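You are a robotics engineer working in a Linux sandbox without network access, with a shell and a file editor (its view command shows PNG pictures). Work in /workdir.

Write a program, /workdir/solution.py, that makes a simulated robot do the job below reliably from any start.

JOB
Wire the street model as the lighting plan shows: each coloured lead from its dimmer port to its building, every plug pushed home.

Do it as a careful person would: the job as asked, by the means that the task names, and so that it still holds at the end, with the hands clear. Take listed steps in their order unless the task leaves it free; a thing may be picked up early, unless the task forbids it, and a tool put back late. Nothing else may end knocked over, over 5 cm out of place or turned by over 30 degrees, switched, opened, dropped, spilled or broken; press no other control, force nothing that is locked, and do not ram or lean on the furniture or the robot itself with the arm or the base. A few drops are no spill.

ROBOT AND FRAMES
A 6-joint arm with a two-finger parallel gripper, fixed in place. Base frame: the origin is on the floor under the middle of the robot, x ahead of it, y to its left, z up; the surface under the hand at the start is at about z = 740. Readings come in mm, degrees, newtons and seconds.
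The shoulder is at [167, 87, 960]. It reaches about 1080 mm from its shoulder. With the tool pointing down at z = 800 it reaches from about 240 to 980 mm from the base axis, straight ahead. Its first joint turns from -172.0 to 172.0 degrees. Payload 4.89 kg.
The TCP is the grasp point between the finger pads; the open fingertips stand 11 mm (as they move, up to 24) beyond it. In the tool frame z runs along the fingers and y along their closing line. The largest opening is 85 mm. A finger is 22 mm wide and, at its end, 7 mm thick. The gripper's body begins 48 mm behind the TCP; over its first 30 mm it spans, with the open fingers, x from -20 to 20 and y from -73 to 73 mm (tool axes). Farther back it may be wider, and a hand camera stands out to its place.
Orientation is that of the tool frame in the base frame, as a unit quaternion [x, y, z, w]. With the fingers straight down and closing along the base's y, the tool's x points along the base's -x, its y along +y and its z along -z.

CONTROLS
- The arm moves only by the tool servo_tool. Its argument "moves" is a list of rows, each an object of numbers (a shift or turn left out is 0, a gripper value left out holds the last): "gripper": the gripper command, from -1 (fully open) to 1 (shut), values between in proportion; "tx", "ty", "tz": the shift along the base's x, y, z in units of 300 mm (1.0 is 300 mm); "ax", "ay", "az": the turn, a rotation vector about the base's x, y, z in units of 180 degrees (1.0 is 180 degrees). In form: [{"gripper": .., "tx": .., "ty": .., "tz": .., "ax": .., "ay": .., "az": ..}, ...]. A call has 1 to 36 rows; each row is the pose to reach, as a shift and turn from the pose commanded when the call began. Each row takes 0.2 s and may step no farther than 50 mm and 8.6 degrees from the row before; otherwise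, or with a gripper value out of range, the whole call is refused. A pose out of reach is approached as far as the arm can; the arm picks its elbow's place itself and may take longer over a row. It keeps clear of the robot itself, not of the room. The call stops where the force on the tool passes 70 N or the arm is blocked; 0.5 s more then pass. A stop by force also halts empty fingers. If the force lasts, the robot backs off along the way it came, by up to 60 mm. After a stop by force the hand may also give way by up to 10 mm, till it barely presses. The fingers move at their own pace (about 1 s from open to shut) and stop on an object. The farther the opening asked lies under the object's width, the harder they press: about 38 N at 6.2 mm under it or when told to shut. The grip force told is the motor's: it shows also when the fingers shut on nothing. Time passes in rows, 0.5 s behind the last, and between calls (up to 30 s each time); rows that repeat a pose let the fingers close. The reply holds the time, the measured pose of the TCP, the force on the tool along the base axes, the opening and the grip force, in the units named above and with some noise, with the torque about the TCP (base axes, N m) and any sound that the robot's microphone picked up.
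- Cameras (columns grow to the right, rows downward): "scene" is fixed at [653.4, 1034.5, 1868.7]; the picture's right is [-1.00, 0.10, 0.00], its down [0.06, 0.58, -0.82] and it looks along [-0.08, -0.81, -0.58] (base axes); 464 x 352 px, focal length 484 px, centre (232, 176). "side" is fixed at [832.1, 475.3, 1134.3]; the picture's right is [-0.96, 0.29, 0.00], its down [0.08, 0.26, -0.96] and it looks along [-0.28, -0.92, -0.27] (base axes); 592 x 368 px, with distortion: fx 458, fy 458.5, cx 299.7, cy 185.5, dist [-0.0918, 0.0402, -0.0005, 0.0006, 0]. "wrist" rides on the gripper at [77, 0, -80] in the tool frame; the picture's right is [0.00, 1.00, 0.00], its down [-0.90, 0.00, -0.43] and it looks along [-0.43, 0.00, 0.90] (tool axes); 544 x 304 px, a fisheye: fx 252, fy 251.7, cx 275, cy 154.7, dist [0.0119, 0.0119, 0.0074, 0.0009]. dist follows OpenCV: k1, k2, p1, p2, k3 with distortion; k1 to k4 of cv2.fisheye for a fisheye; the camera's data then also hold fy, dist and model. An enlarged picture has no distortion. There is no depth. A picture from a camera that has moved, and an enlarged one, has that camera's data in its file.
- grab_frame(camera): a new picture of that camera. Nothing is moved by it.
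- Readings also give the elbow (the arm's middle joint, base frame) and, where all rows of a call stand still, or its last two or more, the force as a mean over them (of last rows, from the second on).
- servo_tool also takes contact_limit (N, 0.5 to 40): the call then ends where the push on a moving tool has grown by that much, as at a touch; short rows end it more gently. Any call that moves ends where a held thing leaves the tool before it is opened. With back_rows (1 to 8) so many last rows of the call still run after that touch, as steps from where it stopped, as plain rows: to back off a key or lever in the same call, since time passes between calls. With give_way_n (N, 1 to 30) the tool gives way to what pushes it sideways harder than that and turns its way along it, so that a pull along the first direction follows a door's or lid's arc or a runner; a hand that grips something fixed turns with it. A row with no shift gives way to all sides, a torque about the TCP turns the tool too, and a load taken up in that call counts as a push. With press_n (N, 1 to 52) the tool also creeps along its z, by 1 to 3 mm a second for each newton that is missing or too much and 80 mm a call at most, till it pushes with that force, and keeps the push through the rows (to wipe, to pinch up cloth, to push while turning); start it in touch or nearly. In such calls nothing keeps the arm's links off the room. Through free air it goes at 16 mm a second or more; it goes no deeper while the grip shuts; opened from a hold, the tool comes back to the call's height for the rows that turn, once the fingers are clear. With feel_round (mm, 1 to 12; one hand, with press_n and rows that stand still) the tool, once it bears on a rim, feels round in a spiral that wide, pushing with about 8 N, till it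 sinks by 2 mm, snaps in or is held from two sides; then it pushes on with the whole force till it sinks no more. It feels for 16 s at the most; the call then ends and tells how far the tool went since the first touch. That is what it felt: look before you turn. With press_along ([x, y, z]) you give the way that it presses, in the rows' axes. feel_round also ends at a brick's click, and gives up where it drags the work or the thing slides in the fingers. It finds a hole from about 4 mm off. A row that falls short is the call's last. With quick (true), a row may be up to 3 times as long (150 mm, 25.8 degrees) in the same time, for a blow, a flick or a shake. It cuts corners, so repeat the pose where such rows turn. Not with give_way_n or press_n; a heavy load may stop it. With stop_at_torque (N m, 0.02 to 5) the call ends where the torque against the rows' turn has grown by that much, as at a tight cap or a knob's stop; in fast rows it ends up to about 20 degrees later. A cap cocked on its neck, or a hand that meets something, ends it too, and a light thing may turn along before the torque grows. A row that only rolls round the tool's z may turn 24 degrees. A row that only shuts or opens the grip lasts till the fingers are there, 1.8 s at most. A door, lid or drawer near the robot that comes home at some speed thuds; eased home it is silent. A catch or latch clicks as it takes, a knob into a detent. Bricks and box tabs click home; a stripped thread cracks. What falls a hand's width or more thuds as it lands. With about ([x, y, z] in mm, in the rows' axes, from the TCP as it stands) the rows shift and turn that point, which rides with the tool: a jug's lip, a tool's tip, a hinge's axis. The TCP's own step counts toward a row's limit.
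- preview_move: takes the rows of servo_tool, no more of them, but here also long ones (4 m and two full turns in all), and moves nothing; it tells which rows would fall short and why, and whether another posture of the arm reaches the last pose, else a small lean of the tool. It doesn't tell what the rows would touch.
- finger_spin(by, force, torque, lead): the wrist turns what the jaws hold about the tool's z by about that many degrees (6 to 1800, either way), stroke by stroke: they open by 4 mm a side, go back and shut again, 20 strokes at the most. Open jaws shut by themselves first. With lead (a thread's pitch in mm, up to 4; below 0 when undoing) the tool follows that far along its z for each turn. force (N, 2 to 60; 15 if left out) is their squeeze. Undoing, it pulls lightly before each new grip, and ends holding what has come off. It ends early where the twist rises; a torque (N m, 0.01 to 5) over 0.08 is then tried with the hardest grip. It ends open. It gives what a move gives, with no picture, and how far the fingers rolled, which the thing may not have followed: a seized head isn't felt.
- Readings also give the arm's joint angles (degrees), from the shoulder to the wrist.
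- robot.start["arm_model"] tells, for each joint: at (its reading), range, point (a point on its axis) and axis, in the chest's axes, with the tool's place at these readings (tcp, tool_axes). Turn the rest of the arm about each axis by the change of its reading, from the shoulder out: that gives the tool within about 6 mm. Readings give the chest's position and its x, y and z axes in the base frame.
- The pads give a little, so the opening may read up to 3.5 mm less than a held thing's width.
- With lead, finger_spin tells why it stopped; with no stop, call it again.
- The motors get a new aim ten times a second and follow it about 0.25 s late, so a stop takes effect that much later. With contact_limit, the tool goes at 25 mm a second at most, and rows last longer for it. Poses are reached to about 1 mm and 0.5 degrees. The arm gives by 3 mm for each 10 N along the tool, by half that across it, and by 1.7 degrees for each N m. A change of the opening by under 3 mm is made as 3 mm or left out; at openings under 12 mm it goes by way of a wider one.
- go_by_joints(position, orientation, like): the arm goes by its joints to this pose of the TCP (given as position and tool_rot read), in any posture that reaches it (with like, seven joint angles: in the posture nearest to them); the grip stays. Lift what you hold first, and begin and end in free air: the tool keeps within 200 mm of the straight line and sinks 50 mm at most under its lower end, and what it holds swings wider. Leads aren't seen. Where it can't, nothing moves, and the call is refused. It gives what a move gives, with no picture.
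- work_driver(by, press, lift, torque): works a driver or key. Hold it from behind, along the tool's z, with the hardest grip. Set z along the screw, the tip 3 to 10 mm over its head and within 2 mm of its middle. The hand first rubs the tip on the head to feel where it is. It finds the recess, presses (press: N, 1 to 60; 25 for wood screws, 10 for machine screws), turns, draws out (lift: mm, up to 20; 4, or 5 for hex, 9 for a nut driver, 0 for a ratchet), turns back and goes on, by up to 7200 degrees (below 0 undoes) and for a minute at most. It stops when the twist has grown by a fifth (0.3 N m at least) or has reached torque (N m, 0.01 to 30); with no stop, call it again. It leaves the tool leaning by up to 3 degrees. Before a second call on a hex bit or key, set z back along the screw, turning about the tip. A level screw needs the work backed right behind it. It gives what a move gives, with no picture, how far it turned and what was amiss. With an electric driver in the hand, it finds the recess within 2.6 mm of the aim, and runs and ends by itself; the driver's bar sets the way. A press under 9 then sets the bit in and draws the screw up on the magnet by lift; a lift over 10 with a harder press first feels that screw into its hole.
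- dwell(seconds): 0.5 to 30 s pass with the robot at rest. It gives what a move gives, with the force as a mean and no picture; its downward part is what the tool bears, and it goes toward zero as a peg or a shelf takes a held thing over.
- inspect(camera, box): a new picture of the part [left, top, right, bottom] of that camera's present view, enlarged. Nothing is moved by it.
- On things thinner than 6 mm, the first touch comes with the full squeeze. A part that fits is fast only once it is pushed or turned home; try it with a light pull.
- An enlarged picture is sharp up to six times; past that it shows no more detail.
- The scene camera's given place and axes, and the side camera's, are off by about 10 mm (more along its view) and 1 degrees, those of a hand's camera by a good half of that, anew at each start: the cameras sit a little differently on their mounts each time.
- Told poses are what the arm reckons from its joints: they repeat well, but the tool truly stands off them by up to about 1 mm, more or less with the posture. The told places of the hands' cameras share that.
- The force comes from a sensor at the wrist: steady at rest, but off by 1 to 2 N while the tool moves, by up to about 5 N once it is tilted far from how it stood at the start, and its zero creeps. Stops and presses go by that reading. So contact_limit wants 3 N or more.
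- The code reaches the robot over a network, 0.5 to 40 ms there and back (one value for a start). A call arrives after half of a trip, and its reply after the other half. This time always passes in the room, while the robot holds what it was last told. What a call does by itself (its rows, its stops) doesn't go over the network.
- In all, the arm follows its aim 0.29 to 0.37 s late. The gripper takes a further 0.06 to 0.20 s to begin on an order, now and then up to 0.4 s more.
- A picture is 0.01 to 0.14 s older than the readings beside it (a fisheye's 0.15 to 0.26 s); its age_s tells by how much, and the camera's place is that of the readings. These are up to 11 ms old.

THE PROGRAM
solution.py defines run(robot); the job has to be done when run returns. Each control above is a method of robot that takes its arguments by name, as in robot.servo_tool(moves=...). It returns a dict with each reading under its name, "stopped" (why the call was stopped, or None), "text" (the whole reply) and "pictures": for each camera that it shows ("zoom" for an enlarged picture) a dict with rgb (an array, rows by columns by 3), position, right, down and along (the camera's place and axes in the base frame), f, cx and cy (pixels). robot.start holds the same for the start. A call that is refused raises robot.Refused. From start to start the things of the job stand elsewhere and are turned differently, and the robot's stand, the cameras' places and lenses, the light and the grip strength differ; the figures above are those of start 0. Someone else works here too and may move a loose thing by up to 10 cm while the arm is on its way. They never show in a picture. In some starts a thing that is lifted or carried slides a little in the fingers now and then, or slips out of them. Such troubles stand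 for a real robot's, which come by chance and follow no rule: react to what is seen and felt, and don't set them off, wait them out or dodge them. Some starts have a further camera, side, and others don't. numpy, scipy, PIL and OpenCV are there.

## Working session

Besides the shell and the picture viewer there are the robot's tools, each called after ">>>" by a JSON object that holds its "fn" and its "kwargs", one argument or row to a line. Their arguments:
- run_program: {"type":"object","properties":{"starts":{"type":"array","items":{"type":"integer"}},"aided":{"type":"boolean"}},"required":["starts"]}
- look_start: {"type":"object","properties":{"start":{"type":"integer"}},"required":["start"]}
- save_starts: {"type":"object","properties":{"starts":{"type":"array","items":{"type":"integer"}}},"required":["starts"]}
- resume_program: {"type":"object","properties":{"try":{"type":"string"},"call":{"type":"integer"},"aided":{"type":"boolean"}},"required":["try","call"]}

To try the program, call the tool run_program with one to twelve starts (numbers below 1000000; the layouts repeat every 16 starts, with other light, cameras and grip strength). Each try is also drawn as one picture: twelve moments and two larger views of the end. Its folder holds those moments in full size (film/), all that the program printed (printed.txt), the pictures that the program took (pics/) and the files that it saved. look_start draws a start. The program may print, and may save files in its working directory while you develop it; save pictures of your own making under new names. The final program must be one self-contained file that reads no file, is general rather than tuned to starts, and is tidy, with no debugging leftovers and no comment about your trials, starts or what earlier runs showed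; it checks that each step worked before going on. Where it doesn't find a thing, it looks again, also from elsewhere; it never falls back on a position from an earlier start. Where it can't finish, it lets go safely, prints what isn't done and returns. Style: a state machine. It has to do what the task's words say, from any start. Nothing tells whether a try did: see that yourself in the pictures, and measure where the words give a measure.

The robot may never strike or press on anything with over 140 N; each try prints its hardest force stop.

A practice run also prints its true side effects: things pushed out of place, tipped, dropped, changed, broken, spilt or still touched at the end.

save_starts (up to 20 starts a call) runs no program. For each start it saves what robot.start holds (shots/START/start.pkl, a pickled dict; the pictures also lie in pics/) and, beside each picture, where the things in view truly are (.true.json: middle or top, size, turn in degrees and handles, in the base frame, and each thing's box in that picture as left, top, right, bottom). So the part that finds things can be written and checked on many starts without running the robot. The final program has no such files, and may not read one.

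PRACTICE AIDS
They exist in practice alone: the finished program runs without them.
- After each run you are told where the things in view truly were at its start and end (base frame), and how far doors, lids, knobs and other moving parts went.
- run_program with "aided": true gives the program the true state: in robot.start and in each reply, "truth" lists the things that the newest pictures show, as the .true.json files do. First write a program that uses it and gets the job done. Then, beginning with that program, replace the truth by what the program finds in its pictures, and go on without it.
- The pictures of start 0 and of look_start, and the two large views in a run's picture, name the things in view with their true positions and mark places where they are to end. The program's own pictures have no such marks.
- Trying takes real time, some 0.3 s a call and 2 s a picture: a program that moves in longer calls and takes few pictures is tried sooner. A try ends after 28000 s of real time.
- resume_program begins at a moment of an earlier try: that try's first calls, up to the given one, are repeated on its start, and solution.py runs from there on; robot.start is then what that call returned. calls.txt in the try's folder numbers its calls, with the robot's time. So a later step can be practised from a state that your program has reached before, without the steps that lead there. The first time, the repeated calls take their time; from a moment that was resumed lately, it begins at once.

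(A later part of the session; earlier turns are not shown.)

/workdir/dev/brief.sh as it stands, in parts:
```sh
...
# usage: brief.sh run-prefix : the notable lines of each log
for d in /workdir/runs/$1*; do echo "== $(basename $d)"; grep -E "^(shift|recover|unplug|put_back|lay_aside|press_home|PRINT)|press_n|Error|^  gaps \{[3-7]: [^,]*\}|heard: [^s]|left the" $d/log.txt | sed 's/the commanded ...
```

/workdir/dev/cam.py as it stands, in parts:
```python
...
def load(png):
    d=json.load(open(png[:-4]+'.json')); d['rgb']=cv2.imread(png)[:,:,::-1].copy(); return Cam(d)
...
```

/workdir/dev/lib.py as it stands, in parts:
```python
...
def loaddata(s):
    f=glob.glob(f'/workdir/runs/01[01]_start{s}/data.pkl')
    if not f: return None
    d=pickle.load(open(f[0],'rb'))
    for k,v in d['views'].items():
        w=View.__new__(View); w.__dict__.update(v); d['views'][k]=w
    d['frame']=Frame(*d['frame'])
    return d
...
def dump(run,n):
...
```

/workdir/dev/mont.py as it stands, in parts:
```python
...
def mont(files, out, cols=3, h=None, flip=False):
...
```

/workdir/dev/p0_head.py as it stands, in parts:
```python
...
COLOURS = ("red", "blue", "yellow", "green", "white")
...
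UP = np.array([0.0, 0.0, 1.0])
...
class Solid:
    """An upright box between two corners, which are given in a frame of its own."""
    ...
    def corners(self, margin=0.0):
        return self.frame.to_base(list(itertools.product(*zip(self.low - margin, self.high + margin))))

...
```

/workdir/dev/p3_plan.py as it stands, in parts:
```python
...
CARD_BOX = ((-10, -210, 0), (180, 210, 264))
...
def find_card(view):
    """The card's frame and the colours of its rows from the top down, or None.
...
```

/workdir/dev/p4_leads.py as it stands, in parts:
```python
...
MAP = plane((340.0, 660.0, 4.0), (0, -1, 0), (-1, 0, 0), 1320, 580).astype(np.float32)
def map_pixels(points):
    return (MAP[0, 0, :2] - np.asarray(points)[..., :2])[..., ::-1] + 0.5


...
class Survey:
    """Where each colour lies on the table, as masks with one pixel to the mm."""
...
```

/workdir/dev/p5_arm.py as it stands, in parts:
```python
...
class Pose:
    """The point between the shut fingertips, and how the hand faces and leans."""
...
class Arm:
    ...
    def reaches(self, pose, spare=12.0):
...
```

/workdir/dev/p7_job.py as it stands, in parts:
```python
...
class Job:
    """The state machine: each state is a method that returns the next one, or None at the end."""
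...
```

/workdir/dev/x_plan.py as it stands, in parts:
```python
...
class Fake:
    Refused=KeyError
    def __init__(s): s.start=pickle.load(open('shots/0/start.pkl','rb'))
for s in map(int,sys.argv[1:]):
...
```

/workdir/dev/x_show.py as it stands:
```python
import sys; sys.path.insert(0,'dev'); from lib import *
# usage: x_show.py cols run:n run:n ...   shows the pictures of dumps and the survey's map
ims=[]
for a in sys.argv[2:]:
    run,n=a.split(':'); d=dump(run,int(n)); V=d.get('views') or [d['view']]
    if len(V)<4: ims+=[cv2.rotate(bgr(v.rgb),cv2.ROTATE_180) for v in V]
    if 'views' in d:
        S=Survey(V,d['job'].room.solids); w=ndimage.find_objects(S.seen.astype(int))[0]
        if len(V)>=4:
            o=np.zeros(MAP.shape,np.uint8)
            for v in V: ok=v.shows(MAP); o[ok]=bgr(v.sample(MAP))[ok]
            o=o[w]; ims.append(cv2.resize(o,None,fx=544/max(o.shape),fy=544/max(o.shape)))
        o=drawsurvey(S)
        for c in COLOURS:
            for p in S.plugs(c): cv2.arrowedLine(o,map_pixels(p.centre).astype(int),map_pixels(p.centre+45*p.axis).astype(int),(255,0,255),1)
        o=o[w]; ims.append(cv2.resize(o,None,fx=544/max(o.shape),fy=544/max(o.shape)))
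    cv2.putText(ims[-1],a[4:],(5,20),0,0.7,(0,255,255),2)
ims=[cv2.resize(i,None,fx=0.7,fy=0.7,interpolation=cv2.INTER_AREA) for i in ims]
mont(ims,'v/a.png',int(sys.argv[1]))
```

```bash
cd /workdir && awk '/^choose #1[7-9][0-9]/,/^shift #244/' runs/020_start8/log.txt | sed 's/the commanded pose.*//' | cut -c1-250 | tail -32; python3 dev/x_show.py 6 020_start0:44 020_start0:47 020_start8:4 020_start8:80 020_start0:52
```

```text
  survey d26 1 {'green': [([-80.0, 334.0], 92)]}
  fit (array([-79.9, 331.7,   7. ]), 92.8, 0.0) truth [([-78.0, 330.0, 7.0], 93, 89), ([-13.0, -37.0, 38.0], 0, 89)]
    #183 {'contact_limit': 6.0} [-79.7 329.5   1.7] F [-0.4 -0.8  1.1] gap 25.2 []
carry #185 t=364 green 9 at [-79. 329.  95.  93.   5.] gap 13.6
  inhand d27 [-2.7  0.  -4.8] 5.1 centre [ -38.8 -185.1   39.2] truth [([-40.0, -186.0, 39.0], 0, 89), ([-13.0, -37.0, 38.0], 0, 89)]
plug_in #188 t=373 green 9 at [ -41. -185.   33.    0.    5.] gap 13.6
    #191 {'contact_limit': 24.0} [ -15.9 -184.7   33.2] F [-17.6  -0.6   3.2] gap 13.6 ['heard: snap']
    eased [-0.4  0.2 -0.5] [ -13.6 -184.8   38.1]
  gaps {9: 0.25} [([-14.0, -186.0, 38.0], 0, 89), ([-13.0, -37.0, 38.0], 0, 90)]
choose #197 t=387 green 9 at [   1. -185.  210.   -0.  -11.] gap 25.5
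  survey d28 4 {'yellow': [([42.0, -358.0], 40), ([11.0, -326.0], 4)], 'white': [([-13.0, -414.0], -60), ([-39.0, -421.0], -56)]}
  survey d29 4 {'blue': [([94.0, 329.0], 8), ([92.0, 285.0], 0)], 'white': []}
pick #207 t=397 yellow 5 at [-86. 430. 399.   0.   9.] gap 25.5
  survey d30 1 {'yellow': [([43.0, -358.0], 40), ([13.0, -327.0], 4)], 'white': []}
  survey d31 1 {'yellow': [([44.0, -358.0], 40), ([13.0, -327.0], 4)], 'white': []}
  fit (array([  11.2, -327. ,    7. ]), 7.0, 0.0) truth [([43.0, -360.0, 7.0], -138, 90), ([11.0, -328.0, 7.0], -173, 90)]
    #215 {'contact_limit': 6.0} [   8.1 -327.1    4.3] F [-0.6 -0.7  1.7] gap 25.5 []
tow #217 t=420 yellow 5 at [   8. -327.   95.    7.    0.] gap 13.9
carry #218 t=423 yellow 5 at [-120. -324.   95.    0.   -0.] gap 13.9
  inhand d32 [-3.1 -0.  -2.5] -0.3 centre [-38.8  -0.5  38. ] truth [([-35.0, -2.0, 42.0], -178, 109)]
plug_in #221 t=431 yellow 5 at [-42.   0.  35.   0.  -0.] gap 13.6
    #224 {'contact_limit': 24.0} [-27.5   0.3  33.8] F [-1.  -0.6  0.4] gap 13.6 ["stopped in row 11: the force on the tool changed by as much as was asked; 
    #225 {'press_n': 40.0, 'feel_round': 5.0} [-27.4  -2.6  39.7] F [-10.5   2.8   1.8] gap 13.6 ['the tool went since the first touch: [-1.9, -2.0, 5.1]']
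    eased [-0.3  1.  -0.2] [-24.3  -3.   43.3]
PRINT plug_in: the yellow plug didn't go home
recover #227 t=455 yellow 5 at [-43.  -0.  35.   0.  -0.] gap 13.6
lay_aside #227 t=455 yellow 5 at [-43.  -0.  35.   0.  -0.] gap 13.6
    #232 {'contact_limit': 4.0} [ 110.4 -335.3    5.8] F [ 0.1 -0.8  0.9] gap 13.6 ["stopped in row 10: the force on the tool changed by as much as was asked; 
choose #234 t=486 yellow 5 at [ 110. -335.  110.    0.    0.] gap 24.8
  survey d33 4 {'yellow': [([163.0, -220.0], 88), ([117.0, -336.0], -8)], 'white': [([-40.0, -421.0], -56), ([-14.0, -416.0], -60)]}
  survey d34 4 {'blue': [([94.0, 329.0], 8), ([93.0, 285.0], 0)], 'white': []}
shift #244 t=496 yellow 5 at [-86. 430. 399.   0.   9.] gap 24.8
```

View /workdir/v/a.png

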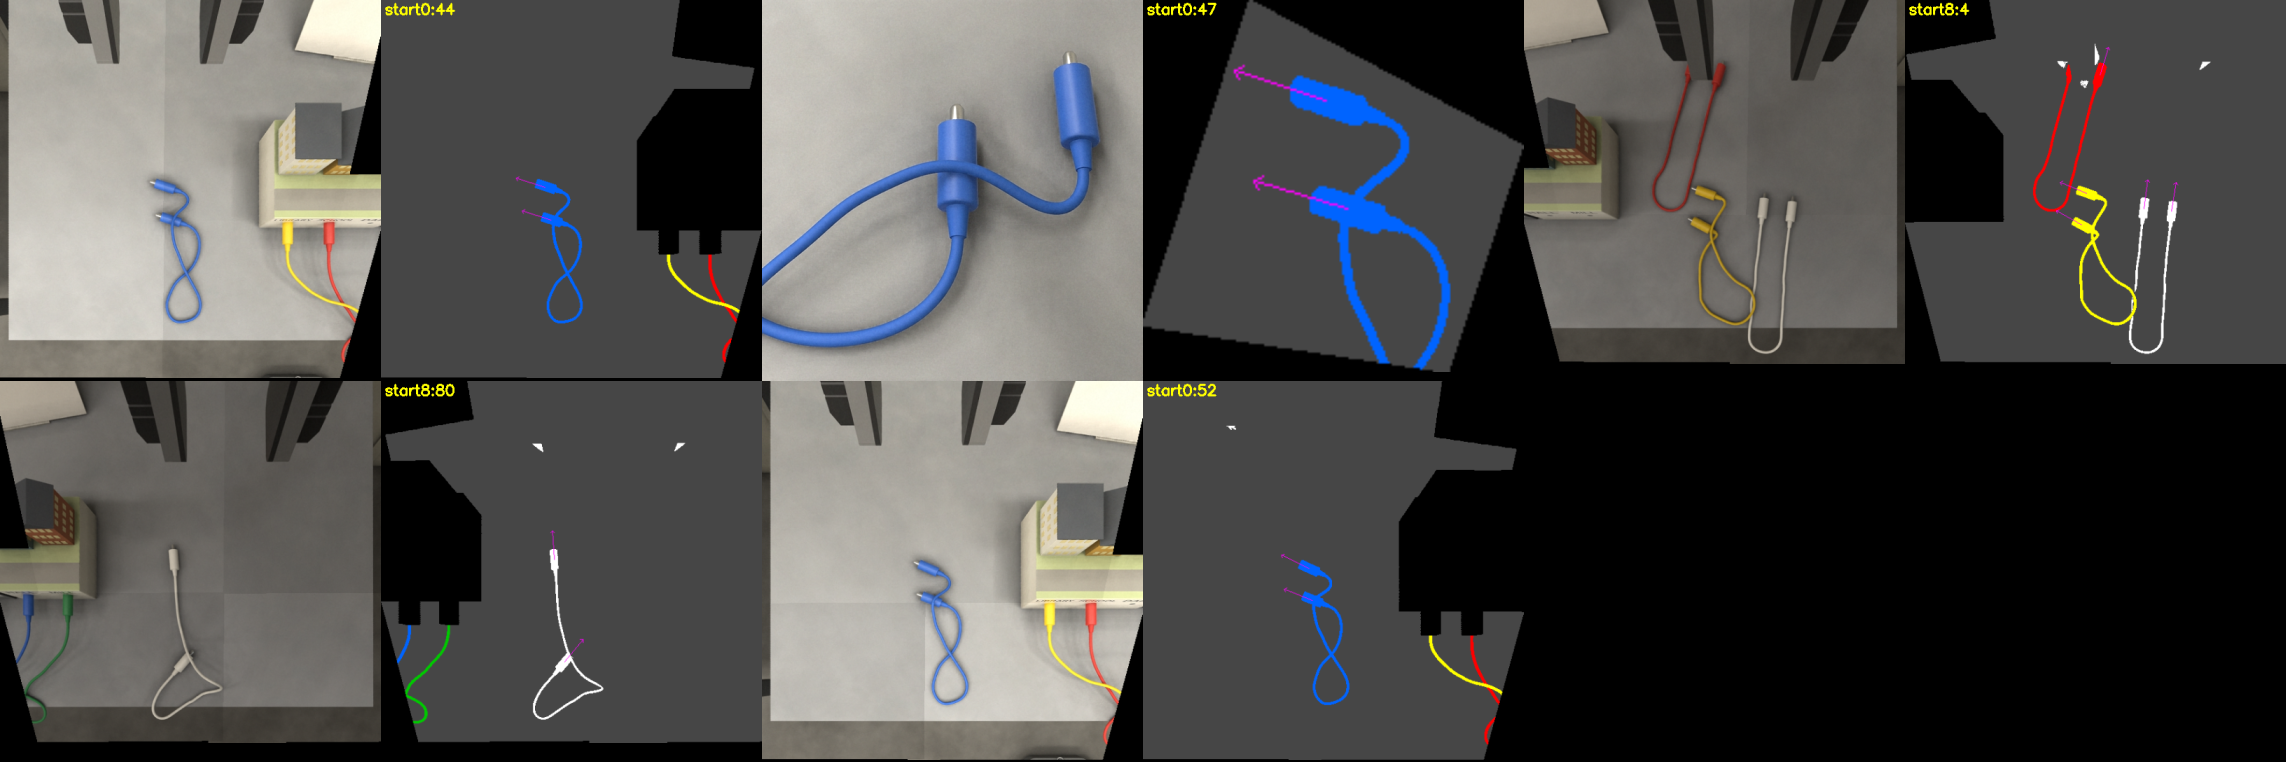

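```bash
cd /workdir && grep -A3 -E "^find_other_end #(42|49|56|63)" runs/020_start0/log.txt | grep survey | cut -c1-120;  grep -A4 -E "^find_other_end #(2[89]|35|36)" runs/020_start8/log.txt | grep -E "survey|fit" | cut -c1-180; cat dev/x_take.py
```

```text
  survey d63 1 {'blue': [([-41.0, 277.0], 108)]}
  survey d72 1 {'blue': [([-40.0, 281.0], 104)]}
  survey d81 1 {'blue': [([-40.0, 275.0], 20)]}
  survey d90 1 {'blue': [([-37.0, 343.0], 76)]}
  survey d41 1 {'yellow': [([-81.0, -177.0], -24)]}
  survey d42 1 {'yellow': [([-80.0, -178.0], -24)]}
  survey d43 1 {'yellow': [([-95.0, -170.0], 144)]}
  survey d44 1 {'yellow': [([-81.0, -177.0], -24)]}
  survey d53 1 {'yellow': [([-89.0, -155.0], -88)]}
import sys; sys.path.insert(0,'dev'); from lib import *
run,n=sys.argv[1].split(':'); d=dump(run,int(n)); job=d['job']; S=Survey(d['views'],job.room.solids); job.survey=S; room=job.room
for colour in sys.argv[2:]:
  for plug in S.plugs(colour):
    place = S.at_height(plug.centre - GRIP_BEHIND * plug.axis, MAP[0, 0, 2]); yaw=yaw_of(plug.axis)
    beside = (PLUG_R + 5, OPENING / 2 + FINGER_THICKNESS + 1)
    print(colour,plug.centre,yaw,'covered',patch(S.leads(but=colour), place, yaw, BODY - 2, (0, 4)).sum(),'bodies',patch(S.bodies, place, yaw, FINGER_HALF_WIDTH, beside).sum(),'others',patch(S.leads(but=colour), place, yaw, FINGER_HALF_WIDTH + 1, (0, beside[1])).sum())
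    for pitch in (0,5,14):
        p=plug_pose(plug,pitch); print(pitch,job.arm.reaches(p,16),job.arm.reaches(p.at_height(35)),round(room.clearance(p),1),room.passable([p,room.over(p,190)]))
    print('grasp',room.plug_grasp(S,colour,plug,8.0),'sights',len(room.close_sights(plug.centre,yaw)),room.sight_pair(plug.centre,yaw) is not None)
```

```bash
cd /workdir && for n in 63 81 90; do python3 dev/x_take.py 020_start0:$n blue; done; python3 dev/x_take.py 020_start8:53 yellow; python3 dev/x_show.py 6 020_start0:63 020_start0:81 020_start0:90 020_start8:42 020_start8:43 020_start8:53
```

```text
blue [-40.8 277.4   7. ] 108.0 covered 0 bodies 0 others 0
0 True True 0.0 True
5 True True 0.0 True
14 True True 0.0 True
grasp None sights 9 True
blue [-39.9 275.5   7. ] 20.0 covered 0 bodies 0 others 0
0 True True 0.0 True
5 True True 0.0 True
14 True True 0.0 True
grasp None sights 10 True
blue [-36.9 343.    7. ] 76.0 covered 0 bodies 0 others 0
0 True True 35.7 True
5 True True 30.0 True
14 True True 19.3 True
grasp Pose(point=array([-37.5, 340.5,   2.2]), yaw=76.0, pitch=np.float64(5.0)) sights 10 True
yellow [ -89.4 -155.1    7. ] -88.0 covered 23 bodies 0 others 123
0 True True 10.2 True
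5 True True 14.4 True
14 True True 22.4 True
grasp None sights 10 True
```

View /workdir/v/a.png

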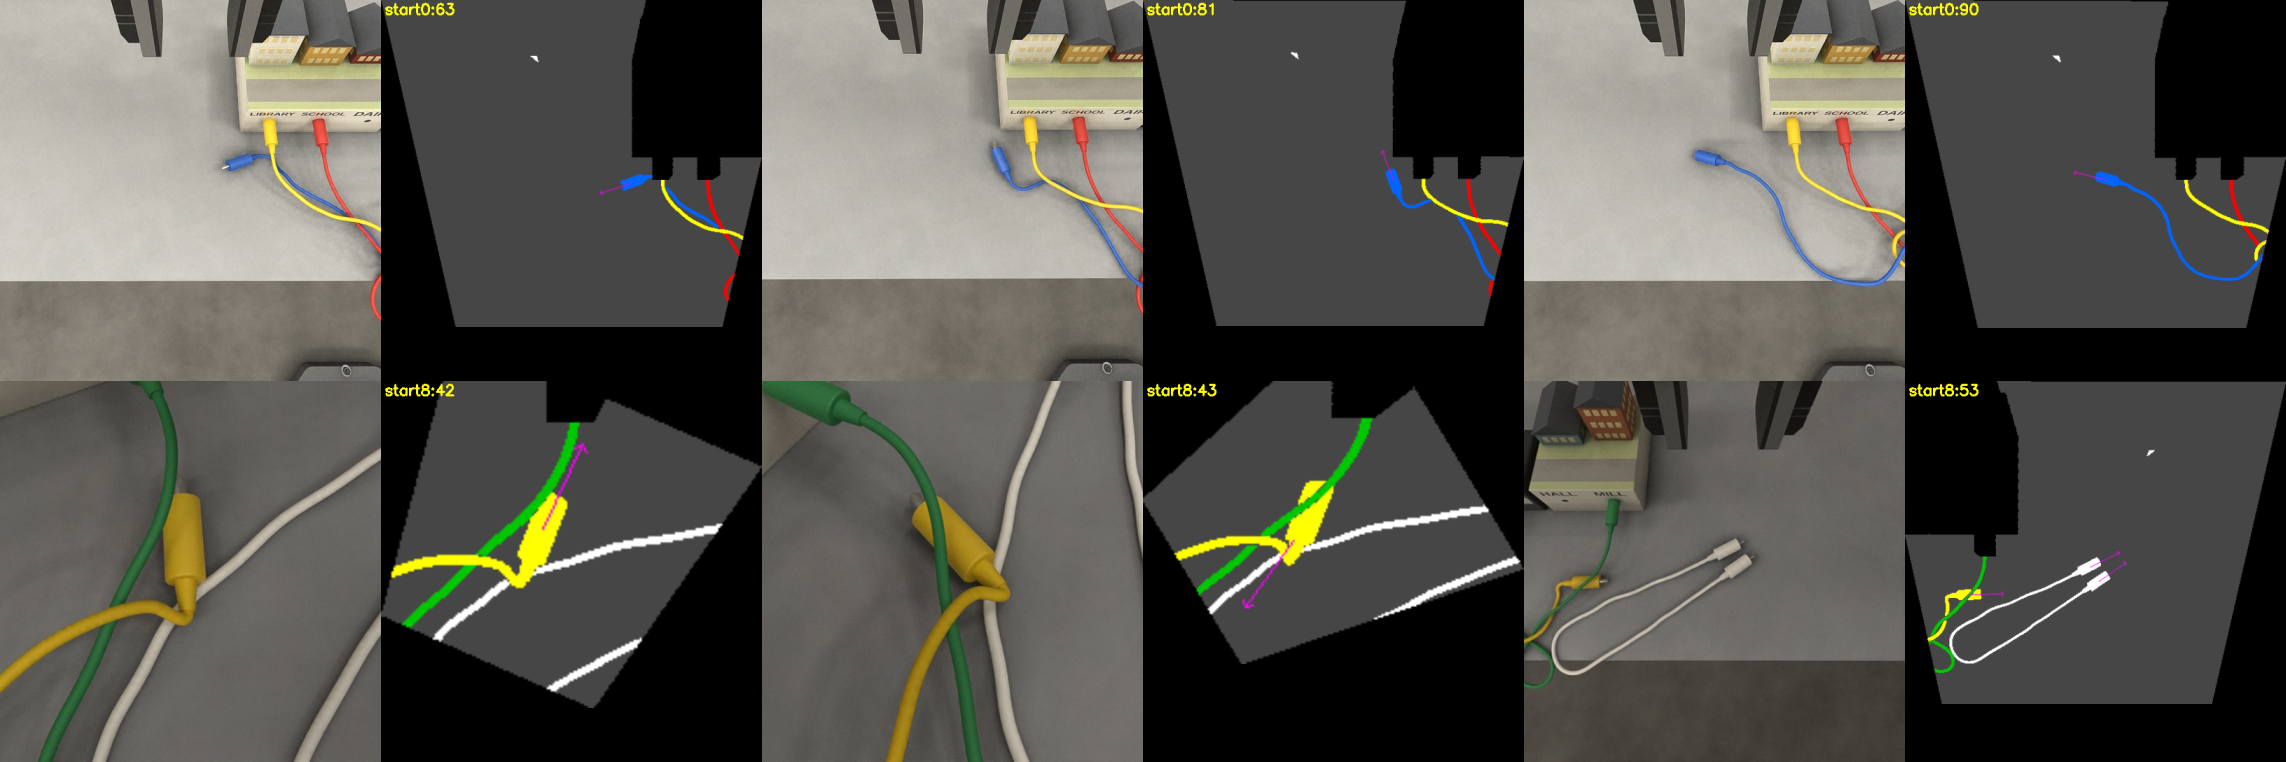

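```bash
cd /workdir && cat > dev/x_lay.py <<'E'
import sys; sys.path.insert(0,'dev'); from lib import *
class Fake:
    Refused=KeyError
    def __init__(s): s.start=pickle.load(open('shots/0/start.pkl','rb'))
ims=[]
for s in (16,17,18,21,22,23,24,25,26,27,28,29,30,31):
    d=loaddata(s); V=d['views']
    job=Job(Fake()); job.arm.frame=d['frame']; room=job.room
    room.card=Solid(*CARD_BOX,find_card(V['plan'])[0])
    SS=[Survey([V[k] for k in V if k[:4]==z],room.solids) for z in ("left","righ")]
    pickle.dump((d['frame'].origin,d['frame'].yaw,room.card.frame.origin,room.card.frame.yaw,[(S.masks,S.bodies,S.camera,S.seen) for S in SS]),open(f'v/lay{s%16}.pkl','wb'))
    o=np.full(MAP.shape,40,np.uint8)
    for r in range(0,580,10):
        for c in range(0,1320,10):
            p=MAP[r,c]*(1,1,0)
            if job.arm.reaches(Pose(p+2*UP,0.0,5.0),15): o[r:r+10,c:c+10]=80
    o[509:511]=(0,128,255)
    for S in SS:
        for c,col in zip(COLOURS,((0,0,255),(255,100,0),(0,255,255),(0,200,0),(255,255,255))): o[S.masks[c]]=col
    for so in room.solids: cv2.polylines(o,[cv2.convexHull(map_pixels(so.corners()).astype(np.int32))],True,(200,200,200),2)
    cv2.putText(o,str(s%16),(640,450),0,2,(0,255,255),4)
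    ims.append(cv2.resize(o,None,fx=0.45,fy=0.45,interpolation=cv2.INTER_AREA))
mont(ims,'v/a.png',3)
E
python3 dev/x_lay.py; du -sh v
```

```text
159M	v
```

View /workdir/v/a.png

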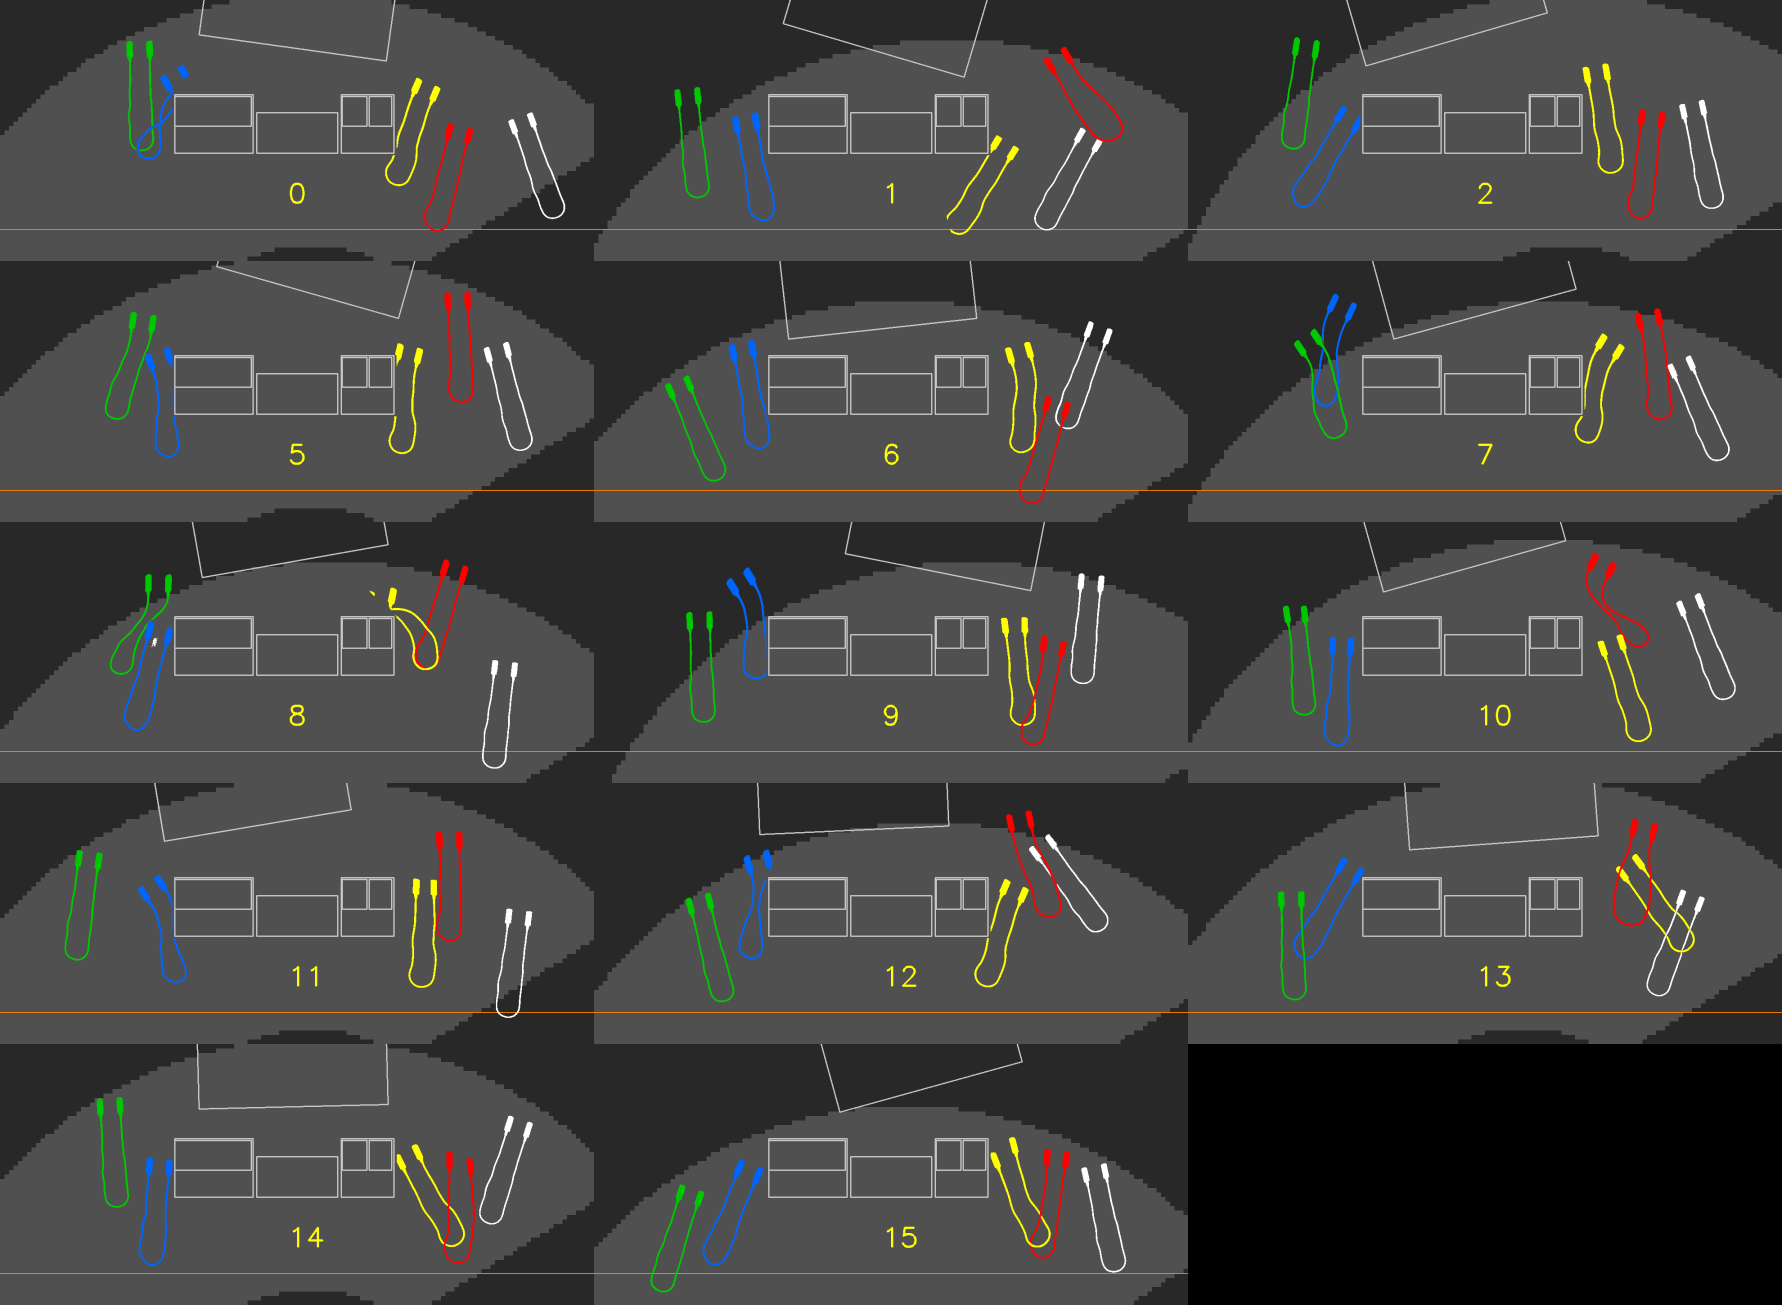

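```bash
cd /workdir && rm -f v/lay*.pkl.bak; grep -h "inhand" runs/020_*/log.txt | cut -c1-170 | awk 'NR%3==0' | head -20; cat dev/x_hand.py; python3 dev/x_hand.py 020_start8:32 020_start8:27 020_start8:83 020_start8:11
```

```text
  inhand d24 [-2.9  0.  -5. ] 5.1 centre [-38.3 -36.3  38.2] truth [([-38.0, -36.0, 38.0], -180, 90), ([-111.0, 286.0, 7.0], -112, 90)]
  inhand d40 [-3.3  0.  -4. ] 5.0 centre [-38.2 242.9  38.3] truth [([-39.0, 243.0, 38.0], 0, 90)]
  inhand d80 [-3.   0.  -5.9] 15.0 centre [-38.7  35.9  37.7] truth [([-38.0, 36.0, 38.0], 0, 90), ([-41.0, 276.0, 7.0], -160, 90)]
  inhand d102 [-2.6 -0.  -4.3] 5.1 centre [ -38.4 -127.8   37.1] truth [([-14.0, 37.0, 38.0], -179, 90), ([-38.0, -128.0, 37.0], -180, 90)]
  inhand d26 [-3.3 -0.  -4.9] 5.1 centre [-39.1  35.6  37.5] truth [([-74.0, 347.0, 7.0], 45, 90), ([-40.0, 36.0, 37.0], 0, 90)]
  inhand d45 [-2.6  0.  -2.3] 0.0 centre [-38.6 243.1  37.6] truth [([-14.0, 2.0, 38.0], 0, 90), ([-40.0, 243.0, 37.0], 8, 94)]
  inhand d8 [-2.6  0.  -4.3] 5.2 centre [-38.5  72.8  38.1] truth [([-39.0, 73.0, 39.0], -1, 94), ([-92.0, -245.0, 7.0], -60, 90)]
  inhand d24 [-2.8  0.  -2.3] 0.2 centre [ -38.7 -185.    38.3] truth [([-41.0, -185.0, 39.0], 0, 89), ([-15.0, -36.0, 38.0], 0, 90)]
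  inhand d44 [-3.1 -0.  -4.7] 5.1 centre [-38.2  -0.   37.3] truth [([-39.0, 0.0, 38.0], 0, 90), ([-54.0, -303.0, 7.0], -60, 90)]
  inhand d58 [-3.4 -0.  -4.4] 5.0 centre [ -38.4 -126.7   37.7] truth [([-39.0, -127.0, 38.0], 0, 90), ([-15.0, 36.0, 38.0], 0, 91)]
  inhand d23 [-2.5  0.  -4.8] 4.9 centre [-39.3 -36.1  38.1] truth [([-78.0, 330.0, 7.0], 93, 89), ([-39.0, -37.0, 39.0], 0, 89)]
  inhand d40 [-3.1  0.  -4.6] 5.3 centre [-37.9  -0.4  37.3] truth [([-39.0, -1.0, 37.0], 180, 90), ([-81.0, -177.0, 7.0], 160, 90)]
  inhand d65 [-2.7 -0.  -6.5] 2.0 centre [-39.2 242.8  37.3] truth [([-41.0, 242.0, 37.0], 1, 93), ([-14.0, -1.0, 38.0], -179, 90)]
  inhand d83 [-3.5  0.  -4.9] 4.8 centre [-38.8 -71.6  37. ] truth [([-38.0, -73.0, 37.0], -1, 90), ([-141.0, -72.0, -287.0], -56, 27)]
import sys; sys.path.insert(0,'dev'); from lib import *
ims=[]
for a in sys.argv[1:]:
    run,n=a.split(':'); d=dump(run,int(n)); v=d['view']; im=bgr(v.rgb).copy()
    p=d['pose']; pose=Pose(p[:3],p[3],p[4]); hold=Hold(*d['hold']); c=hold.centre(pose); ax=turn('z',pose.yaw)@turn('y',-(pose.pitch-hold.pitch))[:,0]
    for along,r in ((-BODY,PLUG_R),(BODY,PLUG_R),(-BOOT,2.6),(PIN,1)):
        ring=[c+along*ax+r*(math.cos(t)*heading(pose.yaw+90)+math.sin(t)*UP) for t in np.linspace(0,2*math.pi,20)]
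        for q in v.project(ring): cv2.circle(im,q.astype(int),1,(255,0,255),-1)
    im=cv2.rotate(im,cv2.ROTATE_180); cv2.putText(im,a[4:],(5,20),0,0.7,(0,255,255),2); ims.append(cv2.resize(im,(400,400)))
mont(ims,'v/a.png',3)
```

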